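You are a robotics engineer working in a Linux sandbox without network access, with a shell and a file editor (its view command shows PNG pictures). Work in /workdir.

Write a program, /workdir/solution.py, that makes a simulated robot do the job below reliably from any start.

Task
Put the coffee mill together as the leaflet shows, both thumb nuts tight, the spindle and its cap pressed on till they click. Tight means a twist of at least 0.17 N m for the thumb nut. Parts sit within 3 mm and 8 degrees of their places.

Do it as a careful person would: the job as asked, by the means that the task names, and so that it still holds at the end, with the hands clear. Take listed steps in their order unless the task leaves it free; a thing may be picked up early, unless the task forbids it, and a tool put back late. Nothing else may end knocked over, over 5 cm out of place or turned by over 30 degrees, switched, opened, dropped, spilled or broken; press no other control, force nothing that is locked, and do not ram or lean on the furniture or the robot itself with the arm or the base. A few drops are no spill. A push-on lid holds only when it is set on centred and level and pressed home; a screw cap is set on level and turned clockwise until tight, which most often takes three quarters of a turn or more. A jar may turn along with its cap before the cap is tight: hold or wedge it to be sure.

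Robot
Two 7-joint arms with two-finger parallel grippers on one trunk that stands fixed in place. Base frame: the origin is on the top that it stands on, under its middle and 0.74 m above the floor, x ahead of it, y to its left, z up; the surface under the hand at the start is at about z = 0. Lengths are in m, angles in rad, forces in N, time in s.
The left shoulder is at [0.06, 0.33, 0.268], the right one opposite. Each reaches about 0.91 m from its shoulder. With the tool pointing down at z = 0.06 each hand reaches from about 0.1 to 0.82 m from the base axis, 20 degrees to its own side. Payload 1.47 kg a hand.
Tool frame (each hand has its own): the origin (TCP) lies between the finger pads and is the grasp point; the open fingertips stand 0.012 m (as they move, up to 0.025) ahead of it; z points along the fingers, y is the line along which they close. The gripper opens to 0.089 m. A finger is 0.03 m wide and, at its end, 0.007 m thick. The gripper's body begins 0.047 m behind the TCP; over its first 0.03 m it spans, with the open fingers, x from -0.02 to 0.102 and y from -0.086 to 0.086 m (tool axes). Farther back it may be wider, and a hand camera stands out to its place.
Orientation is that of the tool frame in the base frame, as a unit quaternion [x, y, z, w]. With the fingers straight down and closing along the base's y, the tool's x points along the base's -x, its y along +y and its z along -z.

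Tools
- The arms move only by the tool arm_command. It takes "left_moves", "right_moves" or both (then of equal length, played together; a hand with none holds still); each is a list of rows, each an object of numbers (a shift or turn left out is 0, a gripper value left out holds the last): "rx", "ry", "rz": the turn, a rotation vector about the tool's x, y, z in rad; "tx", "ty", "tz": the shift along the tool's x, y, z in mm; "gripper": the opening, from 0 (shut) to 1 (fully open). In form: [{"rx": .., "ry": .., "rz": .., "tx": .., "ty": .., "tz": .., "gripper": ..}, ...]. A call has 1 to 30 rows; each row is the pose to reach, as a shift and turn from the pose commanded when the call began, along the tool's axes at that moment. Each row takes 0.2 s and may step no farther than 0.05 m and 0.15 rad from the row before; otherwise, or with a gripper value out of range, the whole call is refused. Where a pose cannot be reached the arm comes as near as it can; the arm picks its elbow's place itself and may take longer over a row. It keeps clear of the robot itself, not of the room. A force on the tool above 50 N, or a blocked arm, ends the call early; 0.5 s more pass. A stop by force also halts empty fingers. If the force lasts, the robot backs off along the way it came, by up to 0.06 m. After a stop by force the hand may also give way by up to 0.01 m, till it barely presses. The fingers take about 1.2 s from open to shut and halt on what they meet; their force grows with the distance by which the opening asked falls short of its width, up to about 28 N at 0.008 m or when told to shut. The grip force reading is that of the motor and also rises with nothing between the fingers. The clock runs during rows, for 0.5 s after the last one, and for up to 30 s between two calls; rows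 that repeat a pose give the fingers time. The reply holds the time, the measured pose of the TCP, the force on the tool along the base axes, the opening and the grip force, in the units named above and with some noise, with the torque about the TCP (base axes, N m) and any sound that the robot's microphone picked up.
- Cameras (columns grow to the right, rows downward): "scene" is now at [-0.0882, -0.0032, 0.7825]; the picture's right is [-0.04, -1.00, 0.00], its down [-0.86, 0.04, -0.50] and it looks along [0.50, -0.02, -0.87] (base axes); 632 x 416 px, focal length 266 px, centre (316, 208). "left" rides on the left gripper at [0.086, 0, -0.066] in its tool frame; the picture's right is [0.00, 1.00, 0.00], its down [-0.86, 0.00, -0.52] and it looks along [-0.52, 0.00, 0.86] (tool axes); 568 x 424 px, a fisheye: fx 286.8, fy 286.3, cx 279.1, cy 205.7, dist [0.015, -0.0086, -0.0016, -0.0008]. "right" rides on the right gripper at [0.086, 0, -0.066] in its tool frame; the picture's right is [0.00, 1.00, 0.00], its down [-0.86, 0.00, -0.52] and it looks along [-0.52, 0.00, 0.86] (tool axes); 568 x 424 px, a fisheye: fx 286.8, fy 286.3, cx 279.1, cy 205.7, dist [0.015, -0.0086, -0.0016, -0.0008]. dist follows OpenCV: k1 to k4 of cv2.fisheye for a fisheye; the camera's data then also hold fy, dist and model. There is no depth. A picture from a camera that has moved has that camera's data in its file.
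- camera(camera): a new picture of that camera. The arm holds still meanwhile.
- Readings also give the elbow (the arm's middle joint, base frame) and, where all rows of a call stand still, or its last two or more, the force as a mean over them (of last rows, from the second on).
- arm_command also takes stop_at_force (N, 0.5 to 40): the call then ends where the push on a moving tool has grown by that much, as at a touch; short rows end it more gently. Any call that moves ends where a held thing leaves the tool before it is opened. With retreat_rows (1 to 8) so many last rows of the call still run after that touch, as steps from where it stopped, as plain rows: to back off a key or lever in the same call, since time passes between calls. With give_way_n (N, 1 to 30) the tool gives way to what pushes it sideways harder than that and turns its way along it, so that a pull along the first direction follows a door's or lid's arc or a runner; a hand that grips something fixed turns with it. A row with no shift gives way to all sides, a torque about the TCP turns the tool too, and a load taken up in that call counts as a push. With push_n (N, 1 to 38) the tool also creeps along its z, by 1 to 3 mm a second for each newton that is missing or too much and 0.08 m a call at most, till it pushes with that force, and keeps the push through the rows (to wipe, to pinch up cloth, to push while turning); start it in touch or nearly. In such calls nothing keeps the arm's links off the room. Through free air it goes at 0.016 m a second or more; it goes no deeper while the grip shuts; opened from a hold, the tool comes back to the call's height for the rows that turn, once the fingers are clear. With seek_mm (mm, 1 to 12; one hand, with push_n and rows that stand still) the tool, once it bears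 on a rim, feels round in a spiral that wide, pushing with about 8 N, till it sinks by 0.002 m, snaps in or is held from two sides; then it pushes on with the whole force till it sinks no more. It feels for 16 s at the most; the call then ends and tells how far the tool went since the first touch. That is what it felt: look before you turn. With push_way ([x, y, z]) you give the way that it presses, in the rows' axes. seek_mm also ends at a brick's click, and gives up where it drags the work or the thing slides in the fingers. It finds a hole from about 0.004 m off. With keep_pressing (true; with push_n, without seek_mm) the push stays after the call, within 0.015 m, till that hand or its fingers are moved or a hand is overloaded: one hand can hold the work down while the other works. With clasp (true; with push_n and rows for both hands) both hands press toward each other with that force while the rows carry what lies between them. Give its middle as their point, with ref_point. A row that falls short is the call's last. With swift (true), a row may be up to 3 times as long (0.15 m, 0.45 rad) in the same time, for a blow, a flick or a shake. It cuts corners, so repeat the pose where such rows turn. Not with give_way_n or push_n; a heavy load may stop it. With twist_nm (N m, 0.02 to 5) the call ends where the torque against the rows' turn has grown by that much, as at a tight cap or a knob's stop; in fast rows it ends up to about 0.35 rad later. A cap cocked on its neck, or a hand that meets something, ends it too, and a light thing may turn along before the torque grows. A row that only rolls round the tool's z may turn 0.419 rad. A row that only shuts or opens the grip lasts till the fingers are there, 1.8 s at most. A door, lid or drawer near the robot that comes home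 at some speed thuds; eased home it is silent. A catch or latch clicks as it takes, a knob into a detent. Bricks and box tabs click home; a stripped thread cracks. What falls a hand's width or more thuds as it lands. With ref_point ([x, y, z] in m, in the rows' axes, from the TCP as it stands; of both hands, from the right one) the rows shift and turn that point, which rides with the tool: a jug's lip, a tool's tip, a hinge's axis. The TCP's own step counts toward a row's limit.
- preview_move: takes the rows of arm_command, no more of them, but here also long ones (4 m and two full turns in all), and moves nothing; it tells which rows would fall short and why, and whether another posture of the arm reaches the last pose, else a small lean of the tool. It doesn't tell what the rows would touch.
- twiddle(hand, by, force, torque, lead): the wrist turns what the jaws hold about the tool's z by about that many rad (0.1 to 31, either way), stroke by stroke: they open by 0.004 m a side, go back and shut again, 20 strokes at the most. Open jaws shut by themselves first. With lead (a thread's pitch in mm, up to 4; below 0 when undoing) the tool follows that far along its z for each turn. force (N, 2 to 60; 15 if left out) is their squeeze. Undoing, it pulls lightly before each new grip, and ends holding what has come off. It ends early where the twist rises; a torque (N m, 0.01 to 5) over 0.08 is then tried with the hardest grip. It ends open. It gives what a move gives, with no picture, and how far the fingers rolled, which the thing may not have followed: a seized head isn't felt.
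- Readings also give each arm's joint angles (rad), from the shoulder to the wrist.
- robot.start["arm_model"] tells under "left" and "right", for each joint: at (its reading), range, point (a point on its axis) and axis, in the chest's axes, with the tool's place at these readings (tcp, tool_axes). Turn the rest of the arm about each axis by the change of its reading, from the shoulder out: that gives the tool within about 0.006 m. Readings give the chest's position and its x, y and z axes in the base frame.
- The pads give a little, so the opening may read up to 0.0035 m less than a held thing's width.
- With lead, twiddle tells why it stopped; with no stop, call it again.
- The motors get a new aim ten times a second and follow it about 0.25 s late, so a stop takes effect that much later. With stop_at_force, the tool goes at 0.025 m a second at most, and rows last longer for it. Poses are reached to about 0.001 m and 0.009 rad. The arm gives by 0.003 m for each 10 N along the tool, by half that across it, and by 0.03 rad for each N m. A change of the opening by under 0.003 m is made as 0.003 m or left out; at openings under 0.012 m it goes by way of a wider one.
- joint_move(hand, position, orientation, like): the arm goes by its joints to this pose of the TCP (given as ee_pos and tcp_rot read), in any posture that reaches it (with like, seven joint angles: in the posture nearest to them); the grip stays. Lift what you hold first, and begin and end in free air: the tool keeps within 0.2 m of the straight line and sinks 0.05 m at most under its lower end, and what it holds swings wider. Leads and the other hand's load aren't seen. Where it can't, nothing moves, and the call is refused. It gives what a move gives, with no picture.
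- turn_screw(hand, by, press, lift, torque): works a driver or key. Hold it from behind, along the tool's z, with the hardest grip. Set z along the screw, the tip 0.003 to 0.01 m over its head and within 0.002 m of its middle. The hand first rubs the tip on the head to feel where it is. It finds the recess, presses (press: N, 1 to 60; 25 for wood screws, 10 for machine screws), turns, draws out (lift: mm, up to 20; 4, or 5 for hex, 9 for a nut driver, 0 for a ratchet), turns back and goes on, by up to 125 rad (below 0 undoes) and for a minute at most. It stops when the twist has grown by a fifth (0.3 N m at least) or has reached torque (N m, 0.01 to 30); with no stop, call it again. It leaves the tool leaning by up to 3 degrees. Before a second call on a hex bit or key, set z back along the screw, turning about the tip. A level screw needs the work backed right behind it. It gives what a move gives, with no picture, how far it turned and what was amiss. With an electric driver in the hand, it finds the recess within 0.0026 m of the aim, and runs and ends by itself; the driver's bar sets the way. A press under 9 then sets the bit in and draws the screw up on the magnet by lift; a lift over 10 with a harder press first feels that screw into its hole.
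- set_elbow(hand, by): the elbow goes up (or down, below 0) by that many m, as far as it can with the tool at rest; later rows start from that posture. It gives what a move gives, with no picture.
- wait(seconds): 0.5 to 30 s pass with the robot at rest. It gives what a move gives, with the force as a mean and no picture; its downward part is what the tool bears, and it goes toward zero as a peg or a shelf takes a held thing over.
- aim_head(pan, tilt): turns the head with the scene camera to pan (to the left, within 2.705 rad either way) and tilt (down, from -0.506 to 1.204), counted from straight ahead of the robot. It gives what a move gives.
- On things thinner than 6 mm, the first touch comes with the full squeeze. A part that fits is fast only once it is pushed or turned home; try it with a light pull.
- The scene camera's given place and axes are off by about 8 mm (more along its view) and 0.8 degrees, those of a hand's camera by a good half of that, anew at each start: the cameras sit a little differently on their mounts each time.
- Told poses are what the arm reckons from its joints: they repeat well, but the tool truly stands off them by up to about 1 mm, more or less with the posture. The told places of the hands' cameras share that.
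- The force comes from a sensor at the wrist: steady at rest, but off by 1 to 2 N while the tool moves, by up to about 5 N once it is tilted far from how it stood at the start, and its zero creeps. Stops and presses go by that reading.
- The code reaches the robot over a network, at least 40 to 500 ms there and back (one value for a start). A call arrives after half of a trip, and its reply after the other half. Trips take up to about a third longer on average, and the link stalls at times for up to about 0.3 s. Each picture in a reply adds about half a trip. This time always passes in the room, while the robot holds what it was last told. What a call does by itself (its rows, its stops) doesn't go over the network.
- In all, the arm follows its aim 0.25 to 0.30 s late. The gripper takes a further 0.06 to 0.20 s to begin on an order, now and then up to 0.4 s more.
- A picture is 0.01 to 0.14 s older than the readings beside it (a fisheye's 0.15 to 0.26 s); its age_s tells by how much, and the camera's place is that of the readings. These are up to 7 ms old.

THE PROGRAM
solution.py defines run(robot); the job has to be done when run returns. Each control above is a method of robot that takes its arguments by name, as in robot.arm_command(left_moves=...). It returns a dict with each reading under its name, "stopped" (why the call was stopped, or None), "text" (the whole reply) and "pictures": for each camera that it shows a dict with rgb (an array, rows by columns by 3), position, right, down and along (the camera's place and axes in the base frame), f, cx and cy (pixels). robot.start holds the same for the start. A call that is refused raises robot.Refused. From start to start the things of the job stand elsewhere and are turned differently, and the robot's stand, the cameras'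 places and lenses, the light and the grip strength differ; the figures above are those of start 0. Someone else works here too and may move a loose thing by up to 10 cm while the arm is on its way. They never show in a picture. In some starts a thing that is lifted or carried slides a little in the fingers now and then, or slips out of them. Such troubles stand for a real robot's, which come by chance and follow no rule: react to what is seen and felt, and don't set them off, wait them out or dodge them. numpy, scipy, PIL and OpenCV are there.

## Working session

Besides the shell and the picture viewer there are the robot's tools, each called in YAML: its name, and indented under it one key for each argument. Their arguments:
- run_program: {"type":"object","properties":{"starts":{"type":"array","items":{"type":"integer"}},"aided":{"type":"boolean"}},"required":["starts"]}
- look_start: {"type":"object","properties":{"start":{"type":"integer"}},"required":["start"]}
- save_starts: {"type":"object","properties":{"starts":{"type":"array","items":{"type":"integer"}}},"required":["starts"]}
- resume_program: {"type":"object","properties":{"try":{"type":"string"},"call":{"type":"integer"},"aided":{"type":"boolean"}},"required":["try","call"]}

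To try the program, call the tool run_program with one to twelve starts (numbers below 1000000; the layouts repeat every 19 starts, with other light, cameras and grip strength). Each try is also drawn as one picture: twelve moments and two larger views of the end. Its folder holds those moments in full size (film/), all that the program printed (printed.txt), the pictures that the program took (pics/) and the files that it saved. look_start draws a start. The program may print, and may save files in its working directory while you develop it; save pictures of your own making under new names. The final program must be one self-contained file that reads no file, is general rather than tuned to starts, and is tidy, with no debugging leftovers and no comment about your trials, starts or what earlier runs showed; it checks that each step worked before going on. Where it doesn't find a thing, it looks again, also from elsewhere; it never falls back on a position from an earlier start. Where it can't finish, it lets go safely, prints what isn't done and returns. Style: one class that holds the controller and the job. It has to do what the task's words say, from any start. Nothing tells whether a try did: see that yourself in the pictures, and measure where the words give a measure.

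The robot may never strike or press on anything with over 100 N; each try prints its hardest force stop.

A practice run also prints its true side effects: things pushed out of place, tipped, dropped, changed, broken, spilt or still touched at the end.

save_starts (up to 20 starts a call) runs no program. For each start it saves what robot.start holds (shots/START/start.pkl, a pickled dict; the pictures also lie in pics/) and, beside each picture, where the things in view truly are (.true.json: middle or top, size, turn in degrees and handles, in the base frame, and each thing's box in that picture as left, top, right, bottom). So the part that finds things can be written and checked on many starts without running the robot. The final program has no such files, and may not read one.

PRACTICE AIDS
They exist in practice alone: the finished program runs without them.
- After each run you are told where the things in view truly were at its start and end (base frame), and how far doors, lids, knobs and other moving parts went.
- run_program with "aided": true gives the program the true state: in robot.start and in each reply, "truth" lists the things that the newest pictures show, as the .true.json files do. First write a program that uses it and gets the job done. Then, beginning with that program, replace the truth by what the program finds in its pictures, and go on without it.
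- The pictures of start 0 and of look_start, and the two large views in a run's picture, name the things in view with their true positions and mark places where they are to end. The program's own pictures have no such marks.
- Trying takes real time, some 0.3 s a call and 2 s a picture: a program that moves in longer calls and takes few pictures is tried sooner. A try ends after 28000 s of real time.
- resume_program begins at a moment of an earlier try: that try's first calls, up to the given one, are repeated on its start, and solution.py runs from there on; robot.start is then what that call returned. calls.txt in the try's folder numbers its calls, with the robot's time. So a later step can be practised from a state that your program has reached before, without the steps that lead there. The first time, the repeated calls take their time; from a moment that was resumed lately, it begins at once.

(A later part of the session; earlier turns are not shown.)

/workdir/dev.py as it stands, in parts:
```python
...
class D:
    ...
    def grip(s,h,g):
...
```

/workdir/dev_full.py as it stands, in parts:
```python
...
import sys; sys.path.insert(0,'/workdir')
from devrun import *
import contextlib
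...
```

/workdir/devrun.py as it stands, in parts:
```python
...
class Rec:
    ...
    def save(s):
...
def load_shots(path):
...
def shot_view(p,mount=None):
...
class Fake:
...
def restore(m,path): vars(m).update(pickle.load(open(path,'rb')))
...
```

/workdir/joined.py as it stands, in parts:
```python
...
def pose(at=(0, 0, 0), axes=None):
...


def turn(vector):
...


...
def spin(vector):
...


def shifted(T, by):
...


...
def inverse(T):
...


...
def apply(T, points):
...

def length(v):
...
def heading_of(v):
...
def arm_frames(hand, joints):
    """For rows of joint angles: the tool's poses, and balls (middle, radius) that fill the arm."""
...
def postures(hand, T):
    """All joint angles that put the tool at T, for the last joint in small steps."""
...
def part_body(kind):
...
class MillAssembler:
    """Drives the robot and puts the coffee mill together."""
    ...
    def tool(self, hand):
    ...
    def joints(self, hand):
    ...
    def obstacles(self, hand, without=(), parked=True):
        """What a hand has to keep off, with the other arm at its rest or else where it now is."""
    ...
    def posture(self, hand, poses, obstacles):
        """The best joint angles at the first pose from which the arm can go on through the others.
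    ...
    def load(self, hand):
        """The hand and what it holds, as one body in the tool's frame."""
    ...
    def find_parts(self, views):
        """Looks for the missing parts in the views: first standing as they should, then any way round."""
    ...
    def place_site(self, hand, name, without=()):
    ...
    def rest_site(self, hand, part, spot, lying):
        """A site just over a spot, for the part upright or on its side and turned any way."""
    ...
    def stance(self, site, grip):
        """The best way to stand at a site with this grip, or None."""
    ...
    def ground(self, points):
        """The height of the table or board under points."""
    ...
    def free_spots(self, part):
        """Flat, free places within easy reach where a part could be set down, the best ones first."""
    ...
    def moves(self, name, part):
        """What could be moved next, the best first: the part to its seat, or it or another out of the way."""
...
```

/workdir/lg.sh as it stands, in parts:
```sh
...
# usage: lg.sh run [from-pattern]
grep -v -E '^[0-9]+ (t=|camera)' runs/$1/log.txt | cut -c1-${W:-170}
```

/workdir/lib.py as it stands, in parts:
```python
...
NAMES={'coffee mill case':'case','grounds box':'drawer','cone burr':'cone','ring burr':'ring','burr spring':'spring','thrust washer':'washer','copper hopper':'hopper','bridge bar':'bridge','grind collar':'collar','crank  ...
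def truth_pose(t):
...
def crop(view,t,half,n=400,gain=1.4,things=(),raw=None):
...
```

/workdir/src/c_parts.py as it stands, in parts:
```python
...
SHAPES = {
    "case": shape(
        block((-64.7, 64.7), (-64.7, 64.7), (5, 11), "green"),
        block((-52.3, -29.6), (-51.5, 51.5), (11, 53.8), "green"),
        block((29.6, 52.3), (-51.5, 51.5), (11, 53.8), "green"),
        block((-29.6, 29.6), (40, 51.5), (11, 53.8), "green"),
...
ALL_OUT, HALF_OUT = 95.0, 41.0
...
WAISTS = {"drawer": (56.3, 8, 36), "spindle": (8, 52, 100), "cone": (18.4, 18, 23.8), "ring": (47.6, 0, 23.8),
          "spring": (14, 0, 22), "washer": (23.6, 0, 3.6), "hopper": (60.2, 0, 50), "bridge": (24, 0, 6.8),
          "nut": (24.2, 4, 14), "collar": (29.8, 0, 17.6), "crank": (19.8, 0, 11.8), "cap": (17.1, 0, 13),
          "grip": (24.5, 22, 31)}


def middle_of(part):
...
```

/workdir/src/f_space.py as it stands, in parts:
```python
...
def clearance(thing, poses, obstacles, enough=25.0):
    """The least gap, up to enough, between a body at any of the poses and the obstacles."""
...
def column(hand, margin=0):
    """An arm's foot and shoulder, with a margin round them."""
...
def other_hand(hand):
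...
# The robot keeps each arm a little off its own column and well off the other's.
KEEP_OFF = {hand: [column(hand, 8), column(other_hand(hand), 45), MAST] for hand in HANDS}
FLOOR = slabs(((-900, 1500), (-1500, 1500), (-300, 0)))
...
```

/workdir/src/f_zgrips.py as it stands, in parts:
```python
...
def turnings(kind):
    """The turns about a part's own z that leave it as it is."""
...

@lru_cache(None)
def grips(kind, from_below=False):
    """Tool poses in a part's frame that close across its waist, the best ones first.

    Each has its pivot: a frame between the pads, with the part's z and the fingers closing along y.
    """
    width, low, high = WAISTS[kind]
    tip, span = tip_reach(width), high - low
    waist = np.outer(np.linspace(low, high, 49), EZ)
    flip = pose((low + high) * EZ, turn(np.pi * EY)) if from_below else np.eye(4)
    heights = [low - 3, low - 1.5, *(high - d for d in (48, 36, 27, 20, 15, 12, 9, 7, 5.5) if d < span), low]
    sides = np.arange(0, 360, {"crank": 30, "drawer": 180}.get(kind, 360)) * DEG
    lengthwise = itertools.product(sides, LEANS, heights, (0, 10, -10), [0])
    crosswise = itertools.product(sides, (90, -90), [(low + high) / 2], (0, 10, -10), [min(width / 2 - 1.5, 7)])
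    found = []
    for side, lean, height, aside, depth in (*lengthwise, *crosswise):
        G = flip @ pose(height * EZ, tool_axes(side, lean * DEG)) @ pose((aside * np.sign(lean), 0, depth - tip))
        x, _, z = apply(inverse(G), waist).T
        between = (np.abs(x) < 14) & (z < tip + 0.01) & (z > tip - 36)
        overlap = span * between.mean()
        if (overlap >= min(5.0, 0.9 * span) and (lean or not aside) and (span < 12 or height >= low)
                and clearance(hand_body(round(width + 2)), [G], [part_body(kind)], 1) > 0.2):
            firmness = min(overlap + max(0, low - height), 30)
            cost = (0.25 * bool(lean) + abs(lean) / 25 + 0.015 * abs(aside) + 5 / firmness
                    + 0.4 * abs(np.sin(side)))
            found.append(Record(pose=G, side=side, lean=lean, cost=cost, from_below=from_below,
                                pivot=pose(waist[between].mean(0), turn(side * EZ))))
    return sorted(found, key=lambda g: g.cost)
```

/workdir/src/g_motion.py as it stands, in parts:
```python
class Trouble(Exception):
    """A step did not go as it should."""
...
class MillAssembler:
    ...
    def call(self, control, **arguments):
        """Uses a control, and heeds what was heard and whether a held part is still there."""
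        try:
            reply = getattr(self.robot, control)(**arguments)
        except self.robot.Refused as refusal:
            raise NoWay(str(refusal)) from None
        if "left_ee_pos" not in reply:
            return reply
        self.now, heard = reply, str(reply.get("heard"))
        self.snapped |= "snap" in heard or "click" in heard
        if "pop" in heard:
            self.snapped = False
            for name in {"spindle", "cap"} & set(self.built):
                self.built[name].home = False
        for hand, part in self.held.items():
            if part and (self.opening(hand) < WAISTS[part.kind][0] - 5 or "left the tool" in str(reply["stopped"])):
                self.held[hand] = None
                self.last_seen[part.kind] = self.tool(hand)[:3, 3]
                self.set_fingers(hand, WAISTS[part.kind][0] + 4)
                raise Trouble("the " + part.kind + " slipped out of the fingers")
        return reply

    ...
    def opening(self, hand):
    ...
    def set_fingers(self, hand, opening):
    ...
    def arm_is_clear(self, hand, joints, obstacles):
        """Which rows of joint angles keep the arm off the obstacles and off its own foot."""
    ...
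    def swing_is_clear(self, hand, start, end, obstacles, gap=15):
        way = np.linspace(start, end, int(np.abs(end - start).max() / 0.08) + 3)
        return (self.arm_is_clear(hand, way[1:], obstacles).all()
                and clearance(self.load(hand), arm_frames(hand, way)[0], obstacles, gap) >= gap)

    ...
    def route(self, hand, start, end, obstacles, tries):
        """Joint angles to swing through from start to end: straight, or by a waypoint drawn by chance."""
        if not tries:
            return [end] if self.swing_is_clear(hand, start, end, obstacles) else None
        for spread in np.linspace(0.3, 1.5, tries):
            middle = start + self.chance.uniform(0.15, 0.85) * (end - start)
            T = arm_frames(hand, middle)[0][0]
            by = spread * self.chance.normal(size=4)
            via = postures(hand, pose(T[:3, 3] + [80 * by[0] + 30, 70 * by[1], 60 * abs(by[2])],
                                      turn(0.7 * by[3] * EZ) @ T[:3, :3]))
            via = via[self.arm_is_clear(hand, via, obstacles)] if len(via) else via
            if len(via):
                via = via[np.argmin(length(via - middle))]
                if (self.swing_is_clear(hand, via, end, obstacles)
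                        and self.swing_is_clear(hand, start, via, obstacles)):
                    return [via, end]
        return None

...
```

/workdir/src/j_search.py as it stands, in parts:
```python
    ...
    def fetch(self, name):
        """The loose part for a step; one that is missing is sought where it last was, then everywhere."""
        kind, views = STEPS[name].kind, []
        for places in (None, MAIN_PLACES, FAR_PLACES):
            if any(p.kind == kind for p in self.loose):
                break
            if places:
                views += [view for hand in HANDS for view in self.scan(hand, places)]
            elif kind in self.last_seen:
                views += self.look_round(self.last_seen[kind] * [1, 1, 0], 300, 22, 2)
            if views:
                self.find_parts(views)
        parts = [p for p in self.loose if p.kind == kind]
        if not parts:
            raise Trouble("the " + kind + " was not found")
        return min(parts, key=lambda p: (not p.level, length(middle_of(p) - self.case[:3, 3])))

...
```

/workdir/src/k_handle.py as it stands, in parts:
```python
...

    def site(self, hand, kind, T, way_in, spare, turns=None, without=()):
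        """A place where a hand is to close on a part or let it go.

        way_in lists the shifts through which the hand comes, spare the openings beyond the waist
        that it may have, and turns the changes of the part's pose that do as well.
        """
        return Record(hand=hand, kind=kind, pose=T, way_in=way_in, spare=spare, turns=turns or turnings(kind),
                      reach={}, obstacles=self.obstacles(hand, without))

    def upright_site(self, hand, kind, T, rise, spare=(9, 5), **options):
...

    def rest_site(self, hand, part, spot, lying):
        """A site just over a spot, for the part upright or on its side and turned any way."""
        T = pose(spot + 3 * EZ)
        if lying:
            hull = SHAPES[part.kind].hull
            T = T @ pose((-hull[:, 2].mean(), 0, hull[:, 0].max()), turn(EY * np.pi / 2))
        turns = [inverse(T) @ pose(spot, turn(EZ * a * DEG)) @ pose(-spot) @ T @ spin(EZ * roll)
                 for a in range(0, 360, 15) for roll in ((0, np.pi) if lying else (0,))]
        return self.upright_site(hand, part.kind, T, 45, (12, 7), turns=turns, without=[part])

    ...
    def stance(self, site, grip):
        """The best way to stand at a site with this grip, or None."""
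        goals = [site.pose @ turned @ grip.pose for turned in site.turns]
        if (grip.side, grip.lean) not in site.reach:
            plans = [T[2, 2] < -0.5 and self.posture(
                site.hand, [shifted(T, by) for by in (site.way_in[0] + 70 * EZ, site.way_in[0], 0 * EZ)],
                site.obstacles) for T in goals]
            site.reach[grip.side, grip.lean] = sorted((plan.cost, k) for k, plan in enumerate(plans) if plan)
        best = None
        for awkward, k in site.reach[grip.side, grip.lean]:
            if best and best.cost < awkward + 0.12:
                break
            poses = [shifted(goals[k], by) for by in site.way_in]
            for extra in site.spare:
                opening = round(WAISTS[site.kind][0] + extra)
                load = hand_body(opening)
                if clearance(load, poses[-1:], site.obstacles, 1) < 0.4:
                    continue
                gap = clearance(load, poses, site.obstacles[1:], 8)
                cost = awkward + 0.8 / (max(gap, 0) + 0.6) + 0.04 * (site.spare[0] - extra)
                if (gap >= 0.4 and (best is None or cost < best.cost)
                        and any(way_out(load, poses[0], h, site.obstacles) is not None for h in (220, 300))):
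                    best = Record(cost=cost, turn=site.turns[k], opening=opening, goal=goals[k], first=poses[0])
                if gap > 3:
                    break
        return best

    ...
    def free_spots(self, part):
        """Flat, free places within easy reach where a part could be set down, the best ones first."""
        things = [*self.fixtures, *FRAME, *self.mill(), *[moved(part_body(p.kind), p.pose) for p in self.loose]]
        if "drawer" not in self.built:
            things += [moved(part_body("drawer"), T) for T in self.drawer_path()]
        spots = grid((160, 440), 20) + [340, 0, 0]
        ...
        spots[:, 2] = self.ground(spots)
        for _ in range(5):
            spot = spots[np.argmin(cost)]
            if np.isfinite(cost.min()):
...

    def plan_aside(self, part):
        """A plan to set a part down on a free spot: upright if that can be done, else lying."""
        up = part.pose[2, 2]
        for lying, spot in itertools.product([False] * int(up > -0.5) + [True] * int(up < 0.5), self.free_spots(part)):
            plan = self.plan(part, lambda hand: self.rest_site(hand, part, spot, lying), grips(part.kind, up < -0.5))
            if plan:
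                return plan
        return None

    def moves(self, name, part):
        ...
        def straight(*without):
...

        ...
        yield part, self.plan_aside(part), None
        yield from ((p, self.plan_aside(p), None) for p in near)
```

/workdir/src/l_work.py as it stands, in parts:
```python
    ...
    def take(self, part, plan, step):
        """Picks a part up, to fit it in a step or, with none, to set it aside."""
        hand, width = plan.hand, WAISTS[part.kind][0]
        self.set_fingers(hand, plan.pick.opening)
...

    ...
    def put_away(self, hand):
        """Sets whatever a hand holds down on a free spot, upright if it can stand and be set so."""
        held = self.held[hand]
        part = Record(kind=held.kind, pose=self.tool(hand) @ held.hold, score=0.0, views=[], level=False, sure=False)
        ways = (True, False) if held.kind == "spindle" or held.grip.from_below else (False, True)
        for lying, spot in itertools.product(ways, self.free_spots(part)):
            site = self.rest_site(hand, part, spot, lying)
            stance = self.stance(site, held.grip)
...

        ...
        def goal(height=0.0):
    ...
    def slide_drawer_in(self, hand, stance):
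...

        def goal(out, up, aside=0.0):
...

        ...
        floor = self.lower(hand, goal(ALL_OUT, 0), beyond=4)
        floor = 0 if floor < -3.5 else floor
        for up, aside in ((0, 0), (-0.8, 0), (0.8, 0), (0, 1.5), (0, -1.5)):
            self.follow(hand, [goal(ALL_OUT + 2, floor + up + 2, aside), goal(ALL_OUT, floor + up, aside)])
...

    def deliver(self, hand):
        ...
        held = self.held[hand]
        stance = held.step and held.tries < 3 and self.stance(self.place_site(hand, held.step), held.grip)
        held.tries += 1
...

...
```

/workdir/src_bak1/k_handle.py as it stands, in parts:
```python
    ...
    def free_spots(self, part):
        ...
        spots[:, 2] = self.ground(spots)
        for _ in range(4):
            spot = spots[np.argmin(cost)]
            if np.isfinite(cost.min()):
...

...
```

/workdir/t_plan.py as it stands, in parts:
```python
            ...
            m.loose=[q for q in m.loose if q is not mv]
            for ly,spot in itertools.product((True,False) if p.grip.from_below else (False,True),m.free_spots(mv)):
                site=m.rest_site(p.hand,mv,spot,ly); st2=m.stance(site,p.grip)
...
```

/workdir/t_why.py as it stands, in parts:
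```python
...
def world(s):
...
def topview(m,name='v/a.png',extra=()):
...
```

```bash
cd /workdir && cat > t_oa.py <<'E'
from devrun import *
S=load_shots('runs/022_start18')
p=[p for p in S if p['n']==77][0]; q=[p for p in S if p['n']>128 and p['hand']=='left'][0]
m=MillAssembler(Fake(p['now'])); restore(m,'runs/022_start18/state_drawer.pkl') if os.path.exists('runs/022_start18/state_drawer.pkl') else None
m.now=p['now']; m.held=p['ctx']['held']; m.loose=[x for x in m.loose if x.kind!='drawer']
print(m.joints('left'), m.tool('left'))
st=m.stance(m.place_site('left','drawer'),m.held['left'].grip); print(st.first)
pl=m.posture('left',[shifted(st.first,100*EZ),st.first,st.goal],m.obstacles('left')); print(pl)
a=postures('left',shifted(m.tool('left'),150*EZ)); a=a[np.argmin(length(a-m.joints('left')))]; print(a)
T=arm_frames('left',np.linspace(a,pl.joints,12))[0]; print(np.c_[T[:,:3,3],T[:,:3,2]])
print(q['now']['left_joint angles'])
E
sed -i 's/^from devrun import \*/from devrun import *; import os/' t_oa.py; python t_oa.py; grep -n -E 'joint_move' runs/022_start18/calls.txt | sed -n '22,30p' | cut -c1-260
```

```text
[-0.55 -0.46  1.34  2.82 -2.29 -0.61  0.25] [[ -0.97  -0.24   0.01 148.2 ]
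 [ -0.24   0.97  -0.   163.2 ]
 [ -0.01  -0.    -1.    37.8 ]
 [  0.     0.     0.     1.  ]]
[[  0.07   1.    -0.   318.92]
 [  1.    -0.07  -0.   159.28]
 [ -0.    -0.    -1.   109.66]
 [  0.     0.     0.     1.  ]]
namespace(joints=array([ 0.52, -0.54,  0.06,  2.59,  0.04,  1.09,  2.05]), cost=np.float64(0.14534116351924103))
[-0.29 -0.84  0.83  2.62 -2.52 -1.22  0.35]
[[148.2  163.2  187.8    0.01  -0.    -1.  ]
 [190.73  91.47 196.43   0.18  -0.28  -0.94]
 [236.86  31.6  230.71   0.36  -0.48  -0.8 ]
 [285.99  -5.29 279.94   0.53  -0.58  -0.62]
 [336.2  -14.15 330.07   0.68  -0.56  -0.47]
 [383.65   3.3  367.37   0.8   -0.46  -0.38]
 [422.63  39.62 382.01   0.87  -0.3   -0.38]
 [446.53  84.03 370.51   0.87  -0.14  -0.48]
 [449.43 125.23 336.43   0.77  -0.01  -0.64]
 [427.99 154.12 289.44   0.58   0.06  -0.81]
 [382.78 165.59 242.7    0.31   0.06  -0.95]
 [318.92 159.28 209.66  -0.    -0.    -1.  ]]
[0.578, -0.309, 0.021, 2.77, -0.023, 0.691, 2.112]
61:61 109.5 s joint_move
64:64 114.7 s joint_move
68:68 141.1 s joint_move
69:69 145.4 s joint_move
84:84 163.9 s joint_move
85:85 165.4 s joint_move
86:86 168.7 s joint_move
87:87 171.1 s joint_move
88:88 173.3 s joint_move
```

```bash
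cd /workdir && cat > t_flip.py <<'E'
from t_why import *
def rest(m,kind,tilt,at,heading):
    T=pose(at,turn(EZ*heading*DEG)@turn(EY*tilt*DEG))@pose(-SHAPES[kind].middle)
    hull=apply(T,SHAPES[kind].hull); return shifted(T,(m.ground(hull)-hull[:,2]).max()*EZ)
def trial(s,name,tilt,at,heading):
    m=world(s); out=[]; kind=STEPS[name].kind
    for n,st in STEPS.items():
        if n==name: break
        m.loose=[p for p in m.loose if p is not [q for q in m.loose if q.kind==st.kind][0]]; m.built[n]=Record(kind=st.kind,pose=st.pose)
    part=[p for p in m.loose if p.kind==kind][0]
    if at is None: at=middle_of(part)
    part.pose=rest(m,kind,tilt,np.array(at,float),heading); part.level=False
    for k in range(5):
        mv,p,final=next((x for x in m.moves(name,part) if x[1]),(part,None,None))
        if not p: out.append('**NONE**'); break
        s_=f"{mv.kind}{'' if final else '>aside'} {p.hand[0]} {p.grip.lean} {p.cost:.1f}"
        if final: out.append(s_); break
        m.loose=[q for q in m.loose if q is not mv]
        for ly,spot in itertools.product((True,False) if p.grip.from_below or kind=='spindle' else (False,True),m.free_spots(mv)):
            site=m.rest_site(p.hand,mv,spot,ly); st2=m.stance(site,p.grip)
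            if st2: mv.pose=shifted(site.pose@st2.turn,-3*EZ); s_+=' lying' if ly else ' up'; break
        else: s_+='**no rest**'
        out.append(s_); m.loose.append(mv)
    return out
if __name__=='__main__':
    cases=eval(sys.argv[2])
    for name,tilt in cases:
        t0=time.time(); print(name,tilt,trial(int(sys.argv[1]),name,tilt,None,40),round(time.time()-t0),flush=True)
E
(timeout 560 python t_flip.py 0 "[(n,t) for n in ('cone','cap','first nut') for t in (180,90)]+[('crank',180)]" > v/f1.txt &  timeout 560 python t_flip.py 0 "[('grip',180),('grip',90),('hopper',180),('hopper',90),('spring',90),('ring',90),('collar',90),('spindle',90)]" > v/f2.txt; wait); cat v/f1.txt v/f2.txt
```

```text
cone 180 ['ring>aside l 0 0.7 up', 'spring>aside l 0 0.9 up', 'spring>aside l 0 0.7 up', 'spring>aside l 0 0.7 up', 'spring>aside l 0 0.7 up'] 20
cone 90 ['cone l 35 2.8'] 0
cap 180 ['cap>aside r -45 4.2 lying', 'cap r -55 8.1'] 11
cap 90 ['cap r 35 3.3'] 1
first nut 180 ['nut>aside r -55 4.2 lying', 'nut r 45 6.3'] 6
first nut 90 ['nut>aside r 90 4.6 lying', 'nut r 35 3.2'] 3
crank 180 ['crank>aside r -35 3.9 lying', '**NONE**'] 6
grip 180 ['grip>aside l -55 4.5 lying', 'grip r 35 3.9'] 8
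grip 90 ['grip l 35 3.1'] 1
hopper 180 ['hopper>aside l 35 2.5 lying', 'hopper>aside l 90 4.6 lying', 'hopper l 35 2.3'] 10
hopper 90 ['hopper l 35 2.5'] 1
spring 90 ['spring l 35 3.1'] 1
ring 90 ['ring l 35 3.6'] 3
collar 90 ['collar r 35 2.8'] 1
spindle 90 ['spindle>aside l 90 4.9 lying', 'spindle>aside l -90 4.9 lying', 'spindle>aside l -90 4.8 lying', 'spindle>aside l -90 4.8 lying', 'spindle>aside l -90 4.8 lying'] 73
```

```bash
cd /workdir && cat > t_sp.py <<'E'
from devrun import *
ims=[]
for run in ('022_start10','022_start11','022_start17'):
    S=load_shots('runs/'+run)
    c=[p for p in S if p['tag']=='spindle']
    for p in c[:4:3]:
        v=shot_view(p,p['ctx']['mount'])
        t=[t for t in p['truth'] if t['name']=='mill spindle'][0]
        ims.append(crop(v,1000*np.array(t['centre']),62,n=480))
save('v/a.png',ims,3)
E
python t_sp.py; python -c "
import pickle;L=pickle.load(open('/workdir/layouts.pkl','rb'))
print([t for t in L[0] if 'spindle' in t['name']])
for s in range(19): print(s,[(t['name'],t['tilt']) for t in L[s] if t.get('tilt',0)>3 and 'leaf' not in t['name']])"
```

```text
[{'name': 'mill spindle', 'centre': [0.46, 0.115, 0.063], 'size': [0.008, 0.008, 0.11], 'yaw': -90.0, 'tilt': 0, 'foot_top_z': [0.008, 0.118], 'box': [272, 162, 278, 179]}, {'name': 'spindle cap', 'centre': [0.358, -0.281, 0.016], 'size': [0.017, 0.017, 0.017], 'yaw': -89.0, 'tilt': 0, 'foot_top_z': [0.008, 0.025], 'box': [391, 200, 397, 206]}]
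0 []
1 [('copper hopper', 9), ('crank arm', 7), ('crank grip', 180)]
2 [('crank arm', 7)]
3 [('cone burr', 26)]
4 []
5 [('grounds box', 11), ('copper hopper', 12)]
6 [('grounds box', 5), ('thumb nut', 51)]
7 [('grounds box', 7), ('crank arm', 11), ('thumb nut', 43)]
8 [('copper hopper', 11), ('grind collar', 25)]
9 [('grounds box', 6), ('cone burr', 28)]
10 [('grounds box', 6), ('grind collar', 26), ('crank arm', 9)]
11 [('copper hopper', 11)]
12 []
13 [('copper hopper', 9)]
14 [('grounds box', 10), ('ring burr', 15)]
15 [('copper hopper', 11), ('grind collar', 23), ('crank arm', 8)]
16 []
17 [('grounds box', 12), ('ring burr', 19), ('crank arm', 6), ('crank grip', 82)]
18 []
```

View /workdir/v/a.png

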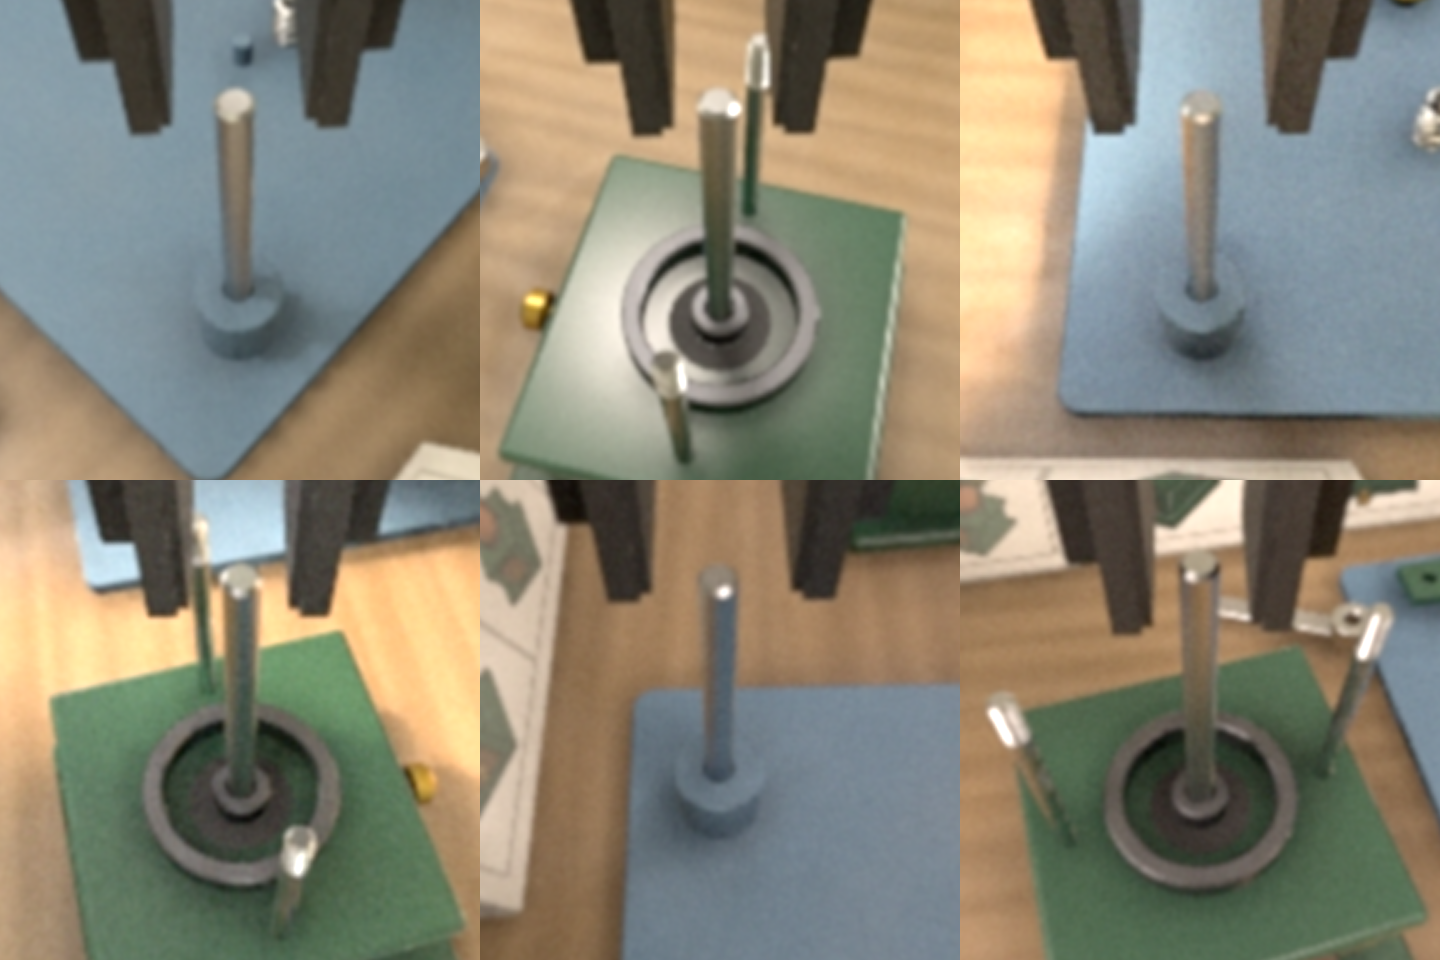

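```bash
cd /workdir && cp -r src src_bak2 && python - <<'E'
import re
def sub(f,a,b,n=1):
    s=open('src/'+f).read(); assert s.count(a)>=1,(f,a); 
    if n==1: assert s.count(a)==1,(f,a,s.count(a))
    open('src/'+f,'w').write(s.replace(a,b))
sub('f_zgrips.py','width, low, high = WAISTS[kind]','width, low, high = CONE_FOOT if from_below and kind == "cone" else WAISTS[kind]')
sub('f_zgrips.py','found.append(Record(pose=G, side=side, lean=lean, cost=cost, from_below=from_below,','found.append(Record(pose=G, width=width, side=side, lean=lean, cost=cost, from_below=from_below,')
sub('f_zgrips.py','@lru_cache(None)\ndef grips','''def rest_tilts(kind, from_below):
    """The tilts at which a part may be set down; one that is upside down is righted by stages."""
    return (90,) if kind == "spindle" else (75, 90, 120) if from_below else (0, 90)


@lru_cache(None)
def grips''')
sub('c_parts.py','"grip": (24.5, 22, 31)}\n','"grip": (24.5, 22, 31)}\nCONE_FOOT = 29.5, 0, 5.5\n')
sub('g_motion.py','self.opening(hand) < WAISTS[part.kind][0] - 5','self.opening(hand) < part.grip.width - 5')
sub('g_motion.py','self.set_fingers(hand, WAISTS[part.kind][0] + 4)','self.set_fingers(hand, part.grip.width + 4)')
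sub('l_work.py','hand, width = plan.hand, WAISTS[part.kind][0]','hand, width = plan.hand, plan.grip.width')
sub('k_handle.py','opening = round(WAISTS[site.kind][0] + extra)','opening = round(grip.width + extra)')
sub('k_handle.py','''    def site(self, hand, kind, T, way_in, spare, turns=None, without=()):''','''    def site(self, hand, kind, T, way_in, spare, turns=None, without=()):''')
sub('k_handle.py','return Record(hand=hand, kind=kind, pose=T, way_in=way_in, spare=spare, turns=turns or turnings(kind),\n                      reach={}, obstacles=self.obstacles(hand, without))',
 'return Record(hand=hand, pose=T, way_in=way_in, spare=spare, turns=turns or turnings(kind), reach={},\n                      obstacles=self.obstacles(hand, without))')
sub('k_handle.py','''    def rest_site(self, hand, part, spot, lying):
        """A site just over a spot, for the part upright or on its side and turned any way."""
        T = pose(spot + 3 * EZ)
        if lying:
            hull = SHAPES[part.kind].hull
            T = T @ pose((-hull[:, 2].mean(), 0, hull[:, 0].max()), turn(EY * np.pi / 2))
        turns = [inverse(T) @ pose(spot, turn(EZ * a * DEG)) @ pose(-spot) @ T @ spin(EZ * roll)
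                 for a in range(0, 360, 15) for roll in ((0, np.pi) if lying else (0,))]
        return self.upright_site(hand, part.kind, T, 45, (12, 7), turns=turns, without=[part])''',
'''    def rest_site(self, hand, part, spot, tilt):
        """A site just over a spot, for the part at this tilt and turned any way."""
        thing, poses = SHAPES[part.kind], []
        for side in {tilt, -tilt}:
            T = spin(EY * side * DEG) @ pose(-thing.middle)
            T[2, 3] += 3 - apply(T, thing.hull)[:, 2].min()
            poses += [pose(spot, turn(EZ * a * DEG)) @ T for a in range(0, 360, 15)]
        return self.upright_site(hand, part.kind, poses[0], 45, (12, 7), without=[part],
                                 turns=[inverse(poses[0]) @ T for T in poses])''')
sub('k_handle.py','plans = [T[2, 2] < -0.5 and self.posture(','plans = [T[2, 2] < (0.1 if T[2, 3] > 70 else -0.5) and self.posture(')
sub('k_handle.py','''    def plan_aside(self, part):
        """A plan to set a part down on a free spot: upright if that can be done, else lying."""
        up = part.pose[2, 2]
        for lying, spot in itertools.product([False] * int(up > -0.5) + [True] * int(up < 0.5), self.free_spots(part)):
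            plan = self.plan(part, lambda hand: self.rest_site(hand, part, spot, lying), grips(part.kind, up < -0.5))
            if plan:
                return plan
        return None''','''    def plan_aside(self, part, without=()):
        """A plan to set a part down on a free spot, as near to upright as can be."""
        up = part.pose[2, 2]
        tilts = [tilt for tilt in rest_tilts(part.kind, up < -0.5) if not tilt or up < 0.5]
        for tilt, spot in itertools.product(tilts, self.free_spots(part)):
            plan = self.plan(part, lambda hand: self.rest_site(hand, part, spot, tilt),
                             grips(part.kind, up < -0.5), without)
            if plan:
                return plan
        return None''')
sub('k_handle.py','''        yield from ((p, self.plan_aside(p), None) for p in near)''','''        if straight(*near) or self.plan_aside(part, near):
            yield from ((p, self.plan_aside(p), None) for p in near)''')
sub('k_handle.py','''        for _ in range(5):
            spot = spots''','''        for _ in range(4):
            spot = spots''')
sub('l_work.py','''upright if it can stand and be set so."""''','''as near to upright as can be."""''')
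sub('l_work.py','''        ways = (True, False) if held.kind == "spindle" or held.grip.from_below else (False, True)
        for lying, spot in itertools.product(ways, self.free_spots(part)):
            site = self.rest_site(hand, part, spot, lying)''','''        tilts = *rest_tilts(held.kind, held.grip.from_below), 180 * held.grip.from_below
        for tilt, spot in itertools.product(tilts, self.free_spots(part)):
            site = self.rest_site(hand, part, spot, tilt)''')
sub('j_search.py','''            if views:
                self.find_parts(views)
''','''            if views:
                known = len(self.loose)
                self.find_parts(views)
                for part in self.loose[known:]:
                    part.sure = False
''')
sub('f_space.py','column(other_hand(hand), 45)','column(other_hand(hand), 68)')
sub('g_motion.py','''        way = np.linspace(start, end, int(np.abs(end - start).max() / 0.08) + 3)
        return (self.arm_is_clear(hand, way[1:], obstacles).all()
                and clearance(self.load(hand), arm_frames(hand, way)[0], obstacles, gap) >= gap)''','''        """Whether a swing of the joints keeps clear, and keeps near the straight way as joint_move demands."""
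        way = np.linspace(start, end, int(np.abs(end - start).max() / 0.08) + 3)
        tools = arm_frames(hand, way)[0]
        places = tools[:, :3, 3]
        stray = length(places[:, None] - np.linspace(places[0], places[-1], 20)).min(1).max()
        return (stray < 190 and places[:, 2].min() > places[[0, -1], 2].min() - 45
                and self.arm_is_clear(hand, way[1:], obstacles).all()
                and clearance(self.load(hand), tools, obstacles, gap) >= gap)''')
sub('g_motion.py','''            via = postures(hand, pose(T[:3, 3] + [80 * by[0] + 30, 70 * by[1], 60 * abs(by[2])],
                                      turn(0.7 * by[3] * EZ) @ T[:3, :3]))''','''            at = np.minimum(T[:3, 3] + [80 * by[0] + 30, 70 * by[1], 60 * abs(by[2])], [900, 900, 520])
            via = postures(hand, pose(at, turn(0.7 * by[3] * EZ) @ T[:3, :3]))''')
sub('l_work.py','''        floor = 0 if floor < -3.5 else floor
''','''        if floor > 9:
            self.barred.append((hand, goal(HALF_OUT, 0)))
            raise Trouble("the drawer does not come down to its ledge")
        floor = 0 if floor < -3.5 else floor
''')
sub('l_work.py','''        stance = held.step and held.tries < 3 and self.stance''','''        patience = 2 if abs(held.grip.lean) > 30 else 3
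        stance = held.step and held.tries < patience and self.stance''')
E
python - <<'E'
s=open('/workdir/t_flip.py').read()
s=s.replace("for ly,spot in itertools.product((True,False) if p.grip.from_below or kind=='spindle' else (False,True),m.free_spots(mv)):","for ly,spot in itertools.product(rest_tilts(mv.kind,p.grip.from_below),m.free_spots(mv)):")
s=s.replace("mv.pose=shifted(site.pose@st2.turn,-3*EZ); s_+=' lying' if ly else ' up'; break","T=site.pose@st2.turn; mv.pose=rest(m,mv.kind,0 if not ly or mv.kind=='crank' else {'cone':104,'grip':83}.get(mv.kind,90),spot,heading_of(T[:3,2])/DEG); s_+=f' {ly}'; break")
open('/workdir/t_flip.py','w').write(s)
s=open('/workdir/t_plan.py').read()
s=s.replace("itertools.product((True,False) if p.grip.from_below else (False,True),m.free_spots(mv))","itertools.product(rest_tilts(mv.kind,p.grip.from_below),m.free_spots(mv))")
open('/workdir/t_plan.py','w').write(s)
E
(timeout 560 python t_flip.py 0 "[(n,t) for n in ('cap','first nut') for t in (180,90)]+[('cone',180),('cone',104),('crank',170),('first nut',35),('drawer',180)]" > v/f1.txt 2>&1 &  timeout 560 python t_flip.py 0 "[('grip',180),('grip',83),('hopper',180),('hopper',90),('spring',90),('ring',90),('collar',90),('spindle',90)]" > v/f2.txt 2>&1; wait); cat v/f1.txt v/f2.txt
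```

```text
cap 180 ['cap>aside r -45 4.2 90', 'cap r 90 5.0'] 56
cap 90 ['cap r 35 3.3'] 1
first nut 180 ['nut>aside r -55 4.2 90', 'nut r 90 5.3'] 21
first nut 90 ['nut r 90 5.2'] 0
cone 180 ['cone>aside l 45 3.3 75', '**NONE**'] 5
cone 104 ['cone l 45 3.9'] 0
crank 170 ['crank>aside r 19 2.3 75', 'crank l 0 1.1'] 4
first nut 35 ['nut r 25 1.9'] 0
drawer 180 ['drawer>aside l 35 3.0 75', '**NONE**'] 3
grip 180 ['grip>aside l -55 4.5 90', 'grip r 25 3.6'] 37
grip 83 ['grip r 25 2.5'] 1
hopper 180 ['hopper>aside l 45 3.2 75', 'hopper>aside l 90 4.5 90', 'hopper l -90 5.3'] 13
hopper 90 ['hopper l 35 2.5'] 1
spring 90 ['spring l 35 3.1'] 1
ring 90 ['ring l 35 3.6'] 3
collar 90 ['collar r 35 2.8'] 1
spindle 90 ['spindle r -90 5.4'] 2
```

```bash
cd /workdir && python - <<'E'
def sub(f,a,b,n=1):
    s=open('src/'+f).read(); assert s.count(a)==1,(f,a,s.count(a))
    open('src/'+f,'w').write(s.replace(a,b))
sub('f_zgrips.py','''    crosswise = itertools.product(sides, (90, -90), [(low + high) / 2], (0, 10, -10), [min(width / 2 - 1.5, 7)])''',
'''    crosswise = itertools.product(sides, (65, -65, 78, -78, 90, -90, 104, -104), [(low + high) / 2], (0, 10, -10),
                                  {min(width / 2 - 1.5, 7), 2})''')
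sub('f_zgrips.py','''                    + 0.4 * abs(np.sin(side)))''','''                    + 0.4 * abs(np.sin(side)) + 0.2 * (depth == 2))''')
E
cat > t_flip2.py <<'E'
from t_flip import *
rng=np.random.default_rng(int(sys.argv[1]))
for name,tilt in eval(sys.argv[2]):
    for k in range(int(sys.argv[3])):
        s=int(rng.integers(19)); m=world(s); part=[p for p in m.loose if p.kind==STEPS[name].kind][0]
        while True:
            at=middle_of(part)*[1,1,0]+[*rng.normal(size=2)*50,0]; h=rng.uniform(0,360); T=rest(m,part.kind,tilt,at,h)
            hull=apply(T,SHAPES[part.kind].hull)
            if np.ptp(m.ground(hull))==0 and clearance(part_body(part.kind),[shifted(T,3*EZ)],m.obstacles('left',[part])[1:],2)>1: break
        t0=time.time(); print(s,name,tilt,at[:2].round(),round(h),trial(s,name,tilt,at,h),round(time.time()-t0),flush=True)
E
(timeout 570 python t_flip2.py 1 "[('cone',104),('spindle',90),('cap',90)]" 6 > v/f1.txt 2>&1 &  timeout 570 python t_flip2.py 2 "[('first nut',90),('grip',83),('spring',90),('cap',180)]" 5 > v/f2.txt 2>&1; wait); cat v/f1.txt v/f2.txt
```

```text
8 cone 104 [504. 401.] 342 ['cone>aside l 104 5.8 90', 'cone l -90 8.4'] 3
9 cone 104 [222. 500.] 298 ['cone r 45 4.6'] 1
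4 cone 104 [395. 159.] 271 ['**NONE**'] 22
7 cone 104 [422. 359.] 94 ['cone l -90 5.8'] 1
0 cone 104 [420. 231.] 349 ['cone r -90 6.0'] 1
14 cone 104 [415. 520.] 224 ['cone>aside l -104 6.1 90', 'cone l 45 4.3'] 5
8 spindle 90 [334. 133.] 22 ['spindle l 90 4.5'] 1
14 spindle 90 [365. 171.] 69 ['spindle l 78 5.1'] 2
9 spindle 90 [306. 311.] 316 ['spindle l 78 5.1'] 3
1 spindle 90 [425. 241.] 54 ['spindle l 90 4.7'] 2
0 spindle 90 [389. 132.] 155 ['spindle r 90 5.1'] 4
9 spindle 90 [237. 296.] 132 ['spindle l 90 8.6'] 2
2 cap 90 [ 365. -312.] 350 ['cap r 35 3.4'] 1
2 cap 90 [ 370. -281.] 273 ['cap r 35 3.3'] 1
13 cap 90 [ 386. -393.] 180 ['cap r 90 5.2'] 4
11 cap 90 [ 322. -387.] 283 ['cap r 35 3.4'] 1
18 cap 90 [ 363. -129.] 54 ['cap r 35 3.2'] 1
5 cap 90 [ 283. -393.] 141 ['cap r 90 6.0'] 4
15 first nut 90 [ 515. -259.] 68 ['**NONE**'] 14
4 first nut 90 [ 548. -344.] 237 ['nut r 45 3.2'] 1
5 first nut 90 [ 181. -224.] 241 ['nut r 90 8.8'] 2
10 first nut 90 [497.  29.] 348 ['nut l 78 5.4'] 2
16 first nut 90 [ 307. -240.] 125 ['cap>aside r 9 1.9 0', 'cap>aside r 0 1.3 0', 'cap>aside r 0 1.3 0', 'cap>aside r 0 1.3 0', 'cap>aside r 0 1.3 0'] 159
12 grip 83 [ 244. -320.] 279 ['grip r 35 2.9'] 1
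18 grip 83 [ 177. -121.] 250 ['grip l 78 4.6'] 4
6 grip 83 [386. -33.] 164 ['grip r 78 4.4'] 3
5 grip 83 [ 244. -391.] 351 ['grip r 25 2.5'] 1
17 grip 83 [379. -47.] 147 ['**NONE**'] 130
6 spring 90 [395. 282.] 217 ['spring r 35 4.5'] 3
3 spring 90 [311. 141.] 176 ['spring l -90 5.0'] 6
11 spring 90 [339. 226.] 270 ['spring l 35 3.2'] 1
11 spring 90 [298. 174.] 182 ['spring r 78 4.9'] 4
10 spring 90 [397. 367.] 334 ['spring l -78 4.6'] 2
18 cap 180 [ 419. -155.] 107 ['cap>aside r -45 4.1 90', 'cap r 78 5.3'] 71
9 cap 180 [ 186. -165.] 353 ['cap>aside r 45 4.3 90', 'cap r 45 4.0'] 47
0 cap 180 [ 366. -323.] 188 ['cap>aside r 45 4.1 90', 'cap r 78 4.7'] 44
11 cap 180 [ 303. -419.] 159 ['cap>aside r 45 4.2 90', 'cap r 35 3.6'] 35
```

```bash
cd /workdir && cat > t_flip3.py <<'E'
from t_flip import *
ims=[]
for s,name,tilt,at,h in [(4,'cone',104,[395,159,0],271),(15,'first nut',90,[515,-259,0],68),(16,'first nut',90,[307,-240,0],125),(17,'grip',83,[379,-47,0],147)]:
    m=world(s); kind=STEPS[name].kind
    for n,st in STEPS.items():
        if n==name: break
        m.loose=[p for p in m.loose if p is not [q for q in m.loose if q.kind==st.kind][0]]; m.built[n]=Record(kind=st.kind,pose=st.pose)
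    part=[p for p in m.loose if p.kind==kind][0]; part.pose=rest(m,kind,tilt,np.array(at,float),h)
    im=topview(m); x,y=int(650-at[1]),int(760-at[0]); ims.append(cv2.resize(im[y-120:y+120,x-120:x+120],(480,480))[...,::-1])
    for hand in HANDS:
        src=m.upright_site(hand,kind,part.pose,55,(14,9,6),without=[part])
        print(s,hand,[(g.lean,round(g.pose[0,3]),round(g.pose[2,3])) for g in grips(kind) if m.stance(src,g)])
save('v/a.png',ims,4)
E
python t_flip3.py
```

```text
4 left []
4 right []
15 left []
15 right []
16 left []
16 right []
17 left []
17 right []
```

View /workdir/v/a.png

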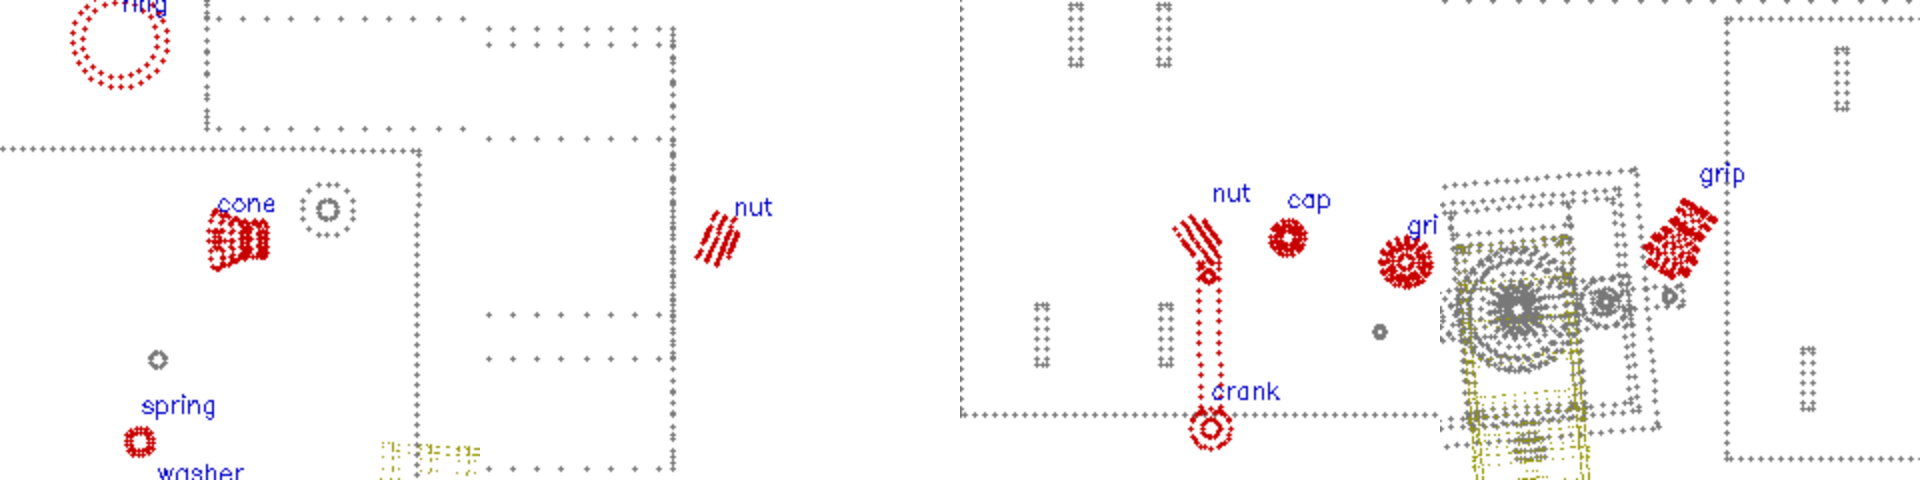

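```bash
cd /workdir && cat > t_end.py <<'E'
from devrun import *
import sys
for run in sys.argv[1:]:
    S=load_shots(run); last={}
    for p in S:
        for t in p.get('truth') or []:
            if t['name'] in NAMES:
                k=NAMES[t['name']]
                if k=='nut': k+=str(len([1 for u in p['truth'][:p['truth'].index(t)] if u['name']==t['name']]))
                last[k]=t
    C=truth_pose(last['case']); out=[]
    for k,t in last.items():
        c=apply(inverse(C),1000*np.array(t['centre']))
        if k in('drawer','hopper','bridge','ring','spring','washer','collar','cap'): out.append(f"{k} {c[0]:.1f},{c[1]:.1f},{1000*t['centre'][2]:.0f} t{t['tilt']}")
    print(run[5:],' | '.join(sorted(out)), re.findall(r'pushed (\S+)',open(run+'/log.txt').read()))
E
python t_end.py runs/02[12]_start*; grep -h -A1 'slipped' runs/0{18,2*}_start*/log.txt >/dev/null; for r in runs/018_start5 runs/02[12]_start*; do grep -v -E '^[0-9]+ ' $r/log.txt | grep -A4 slipped | grep -E 'slipped|inspected|TRUE' | cut -c1-110 ; done
```

```text
021_start4 bridge 0.0,0.0,126 t0 | cap 0.0,0.0,169 t0 | collar 0.0,0.0,139 t1 | drawer 1.0,-20.0,31 t0 | hopper 0.0,0.0,97 t0 | ring 0.0,0.0,72 t0 | spring 0.9,1.1,107 t0 | washer 1.0,0.1,119 t0 ['0.2']
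021_start9 bridge -1.0,-0.3,126 t0 | cap -0.0,0.0,169 t0 | collar -0.0,0.0,139 t1 | drawer 0.2,-19.9,31 t0 | hopper 1.0,0.3,97 t0 | ring -0.0,0.0,72 t0 | spring -1.0,-0.3,107 t0 | washer -0.0,0.0,119 t0 ['1.4']
022_start1 bridge 0.0,0.0,126 t0 | cap 0.0,0.0,169 t0 | collar 0.0,1.0,139 t1 | drawer 0.0,-18.0,31 t0 | hopper 1.0,0.0,97 t0 | ring 1.0,0.0,72 t0 | spring 0.0,0.0,107 t0 | washer 0.0,0.0,119 t0 ['-1.1']
022_start10 bridge -1.0,1.0,126 t0 | cap 0.0,0.0,169 t0 | collar -1.0,0.0,139 t1 | drawer -1.0,-20.0,31 t0 | hopper 0.0,1.0,97 t0 | ring 0.0,1.0,72 t0 | spring -1.0,0.0,107 t0 | washer 0.0,1.0,119 t0 ['0.3']
022_start11 bridge 0.0,1.0,126 t0 | cap 0.0,-0.0,169 t0 | collar 1.0,-0.0,139 t1 | drawer 0.3,-19.0,31 t0 | hopper 1.0,-0.0,97 t0 | ring 1.0,-1.0,72 t0 | spring 1.0,-0.0,107 t0 | washer 1.0,-0.0,119 t0 ['-0.0']
022_start12 bridge -1.0,0.0,126 t0 | cap 219.0,62.0,16 t180 | collar -1.0,0.0,138 t0 | drawer 0.0,-18.0,31 t0 | hopper 1.0,0.0,97 t0 | ring 1.0,0.0,72 t0 | spring 0.0,-1.0,107 t0 | washer 0.0,0.0,119 t0 ['-1.2']
022_start15 bridge -0.9,0.4,126 t0 | cap -0.0,0.0,169 t0 | collar 0.4,0.9,139 t1 | drawer -0.3,-20.2,31 t0 | hopper 2.6,1.2,97 t0 | ring 1.3,0.6,72 t0 | spring -0.0,0.0,107 t0 | washer -0.0,0.0,119 t0 ['0.3']
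022_start17 bridge 1.1,0.9,126 t0 | cap -0.0,0.0,169 t0 | collar -0.0,0.0,139 t1 | drawer 0.2,-20.1,31 t0 | hopper 0.2,2.0,97 t0 | ring 0.1,1.0,72 t0 | spring 0.1,1.0,107 t0 | washer 0.1,1.0,119 t0 ['0.6']
022_start18 bridge 0.9,1.1,126 t0 | cap 0.0,0.0,169 t0 | collar 0.0,0.0,139 t1 | drawer 0.4,-20.0,31 t0 | hopper 1.9,1.1,97 t0 | ring 0.9,1.1,72 t0 | spring 0.0,0.0,107 t0 | washer -0.1,1.0,119 t0 ['0.1']
022_start2 bridge 0.0,0.0,126 t0 | cap 0.0,0.0,169 t0 | collar 0.0,0.0,139 t1 | drawer 0.4,-18.4,31 t0 | hopper 0.4,0.9,97 t0 | ring 0.0,0.0,72 t0 | spring 0.0,0.0,107 t0 | washer 0.0,0.0,119 t0 ['-1.7']
  TROUBLE the cone slipped out of the fingers 358.4
  inspected [('cone', 0.82, 0), ('cone', 0.82, 0), ('cone', 0.81, 0)]
  TROUBLE the cone slipped out of the fingers 413.2
  inspected [('cone', 0.78, 104), ('cone', 0.43, 0), ('cone', 0.45, 92)]
TROUBLE ring: the ring slipped out of the fingers 349.1
TROUBLE hopper: the hopper slipped out of the fingers 559.4
TROUBLE second nut: the nut slipped out of the fingers 853.7
TROUBLE spring: the spring slipped out of the fingers 398.9
TROUBLE cone: the cone slipped out of the fingers 284.2
TROUBLE cap: the cap slipped out of the fingers 1183.0
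TROUBLE drawer: the drawer slipped out of the fingers 179.8
  inspected [('drawer', 0.75, 0), ('drawer', 0.75, 0), ('drawer', 0.75, 0)]
  inspected [('grip', 0.2, 84), ('grip', 0.18, 0), ('grip', 0.28, 98)]
TROUBLE ring: the ring slipped out of the fingers 428.6
TROUBLE drawer: the drawer slipped out of the fingers 208.9
```

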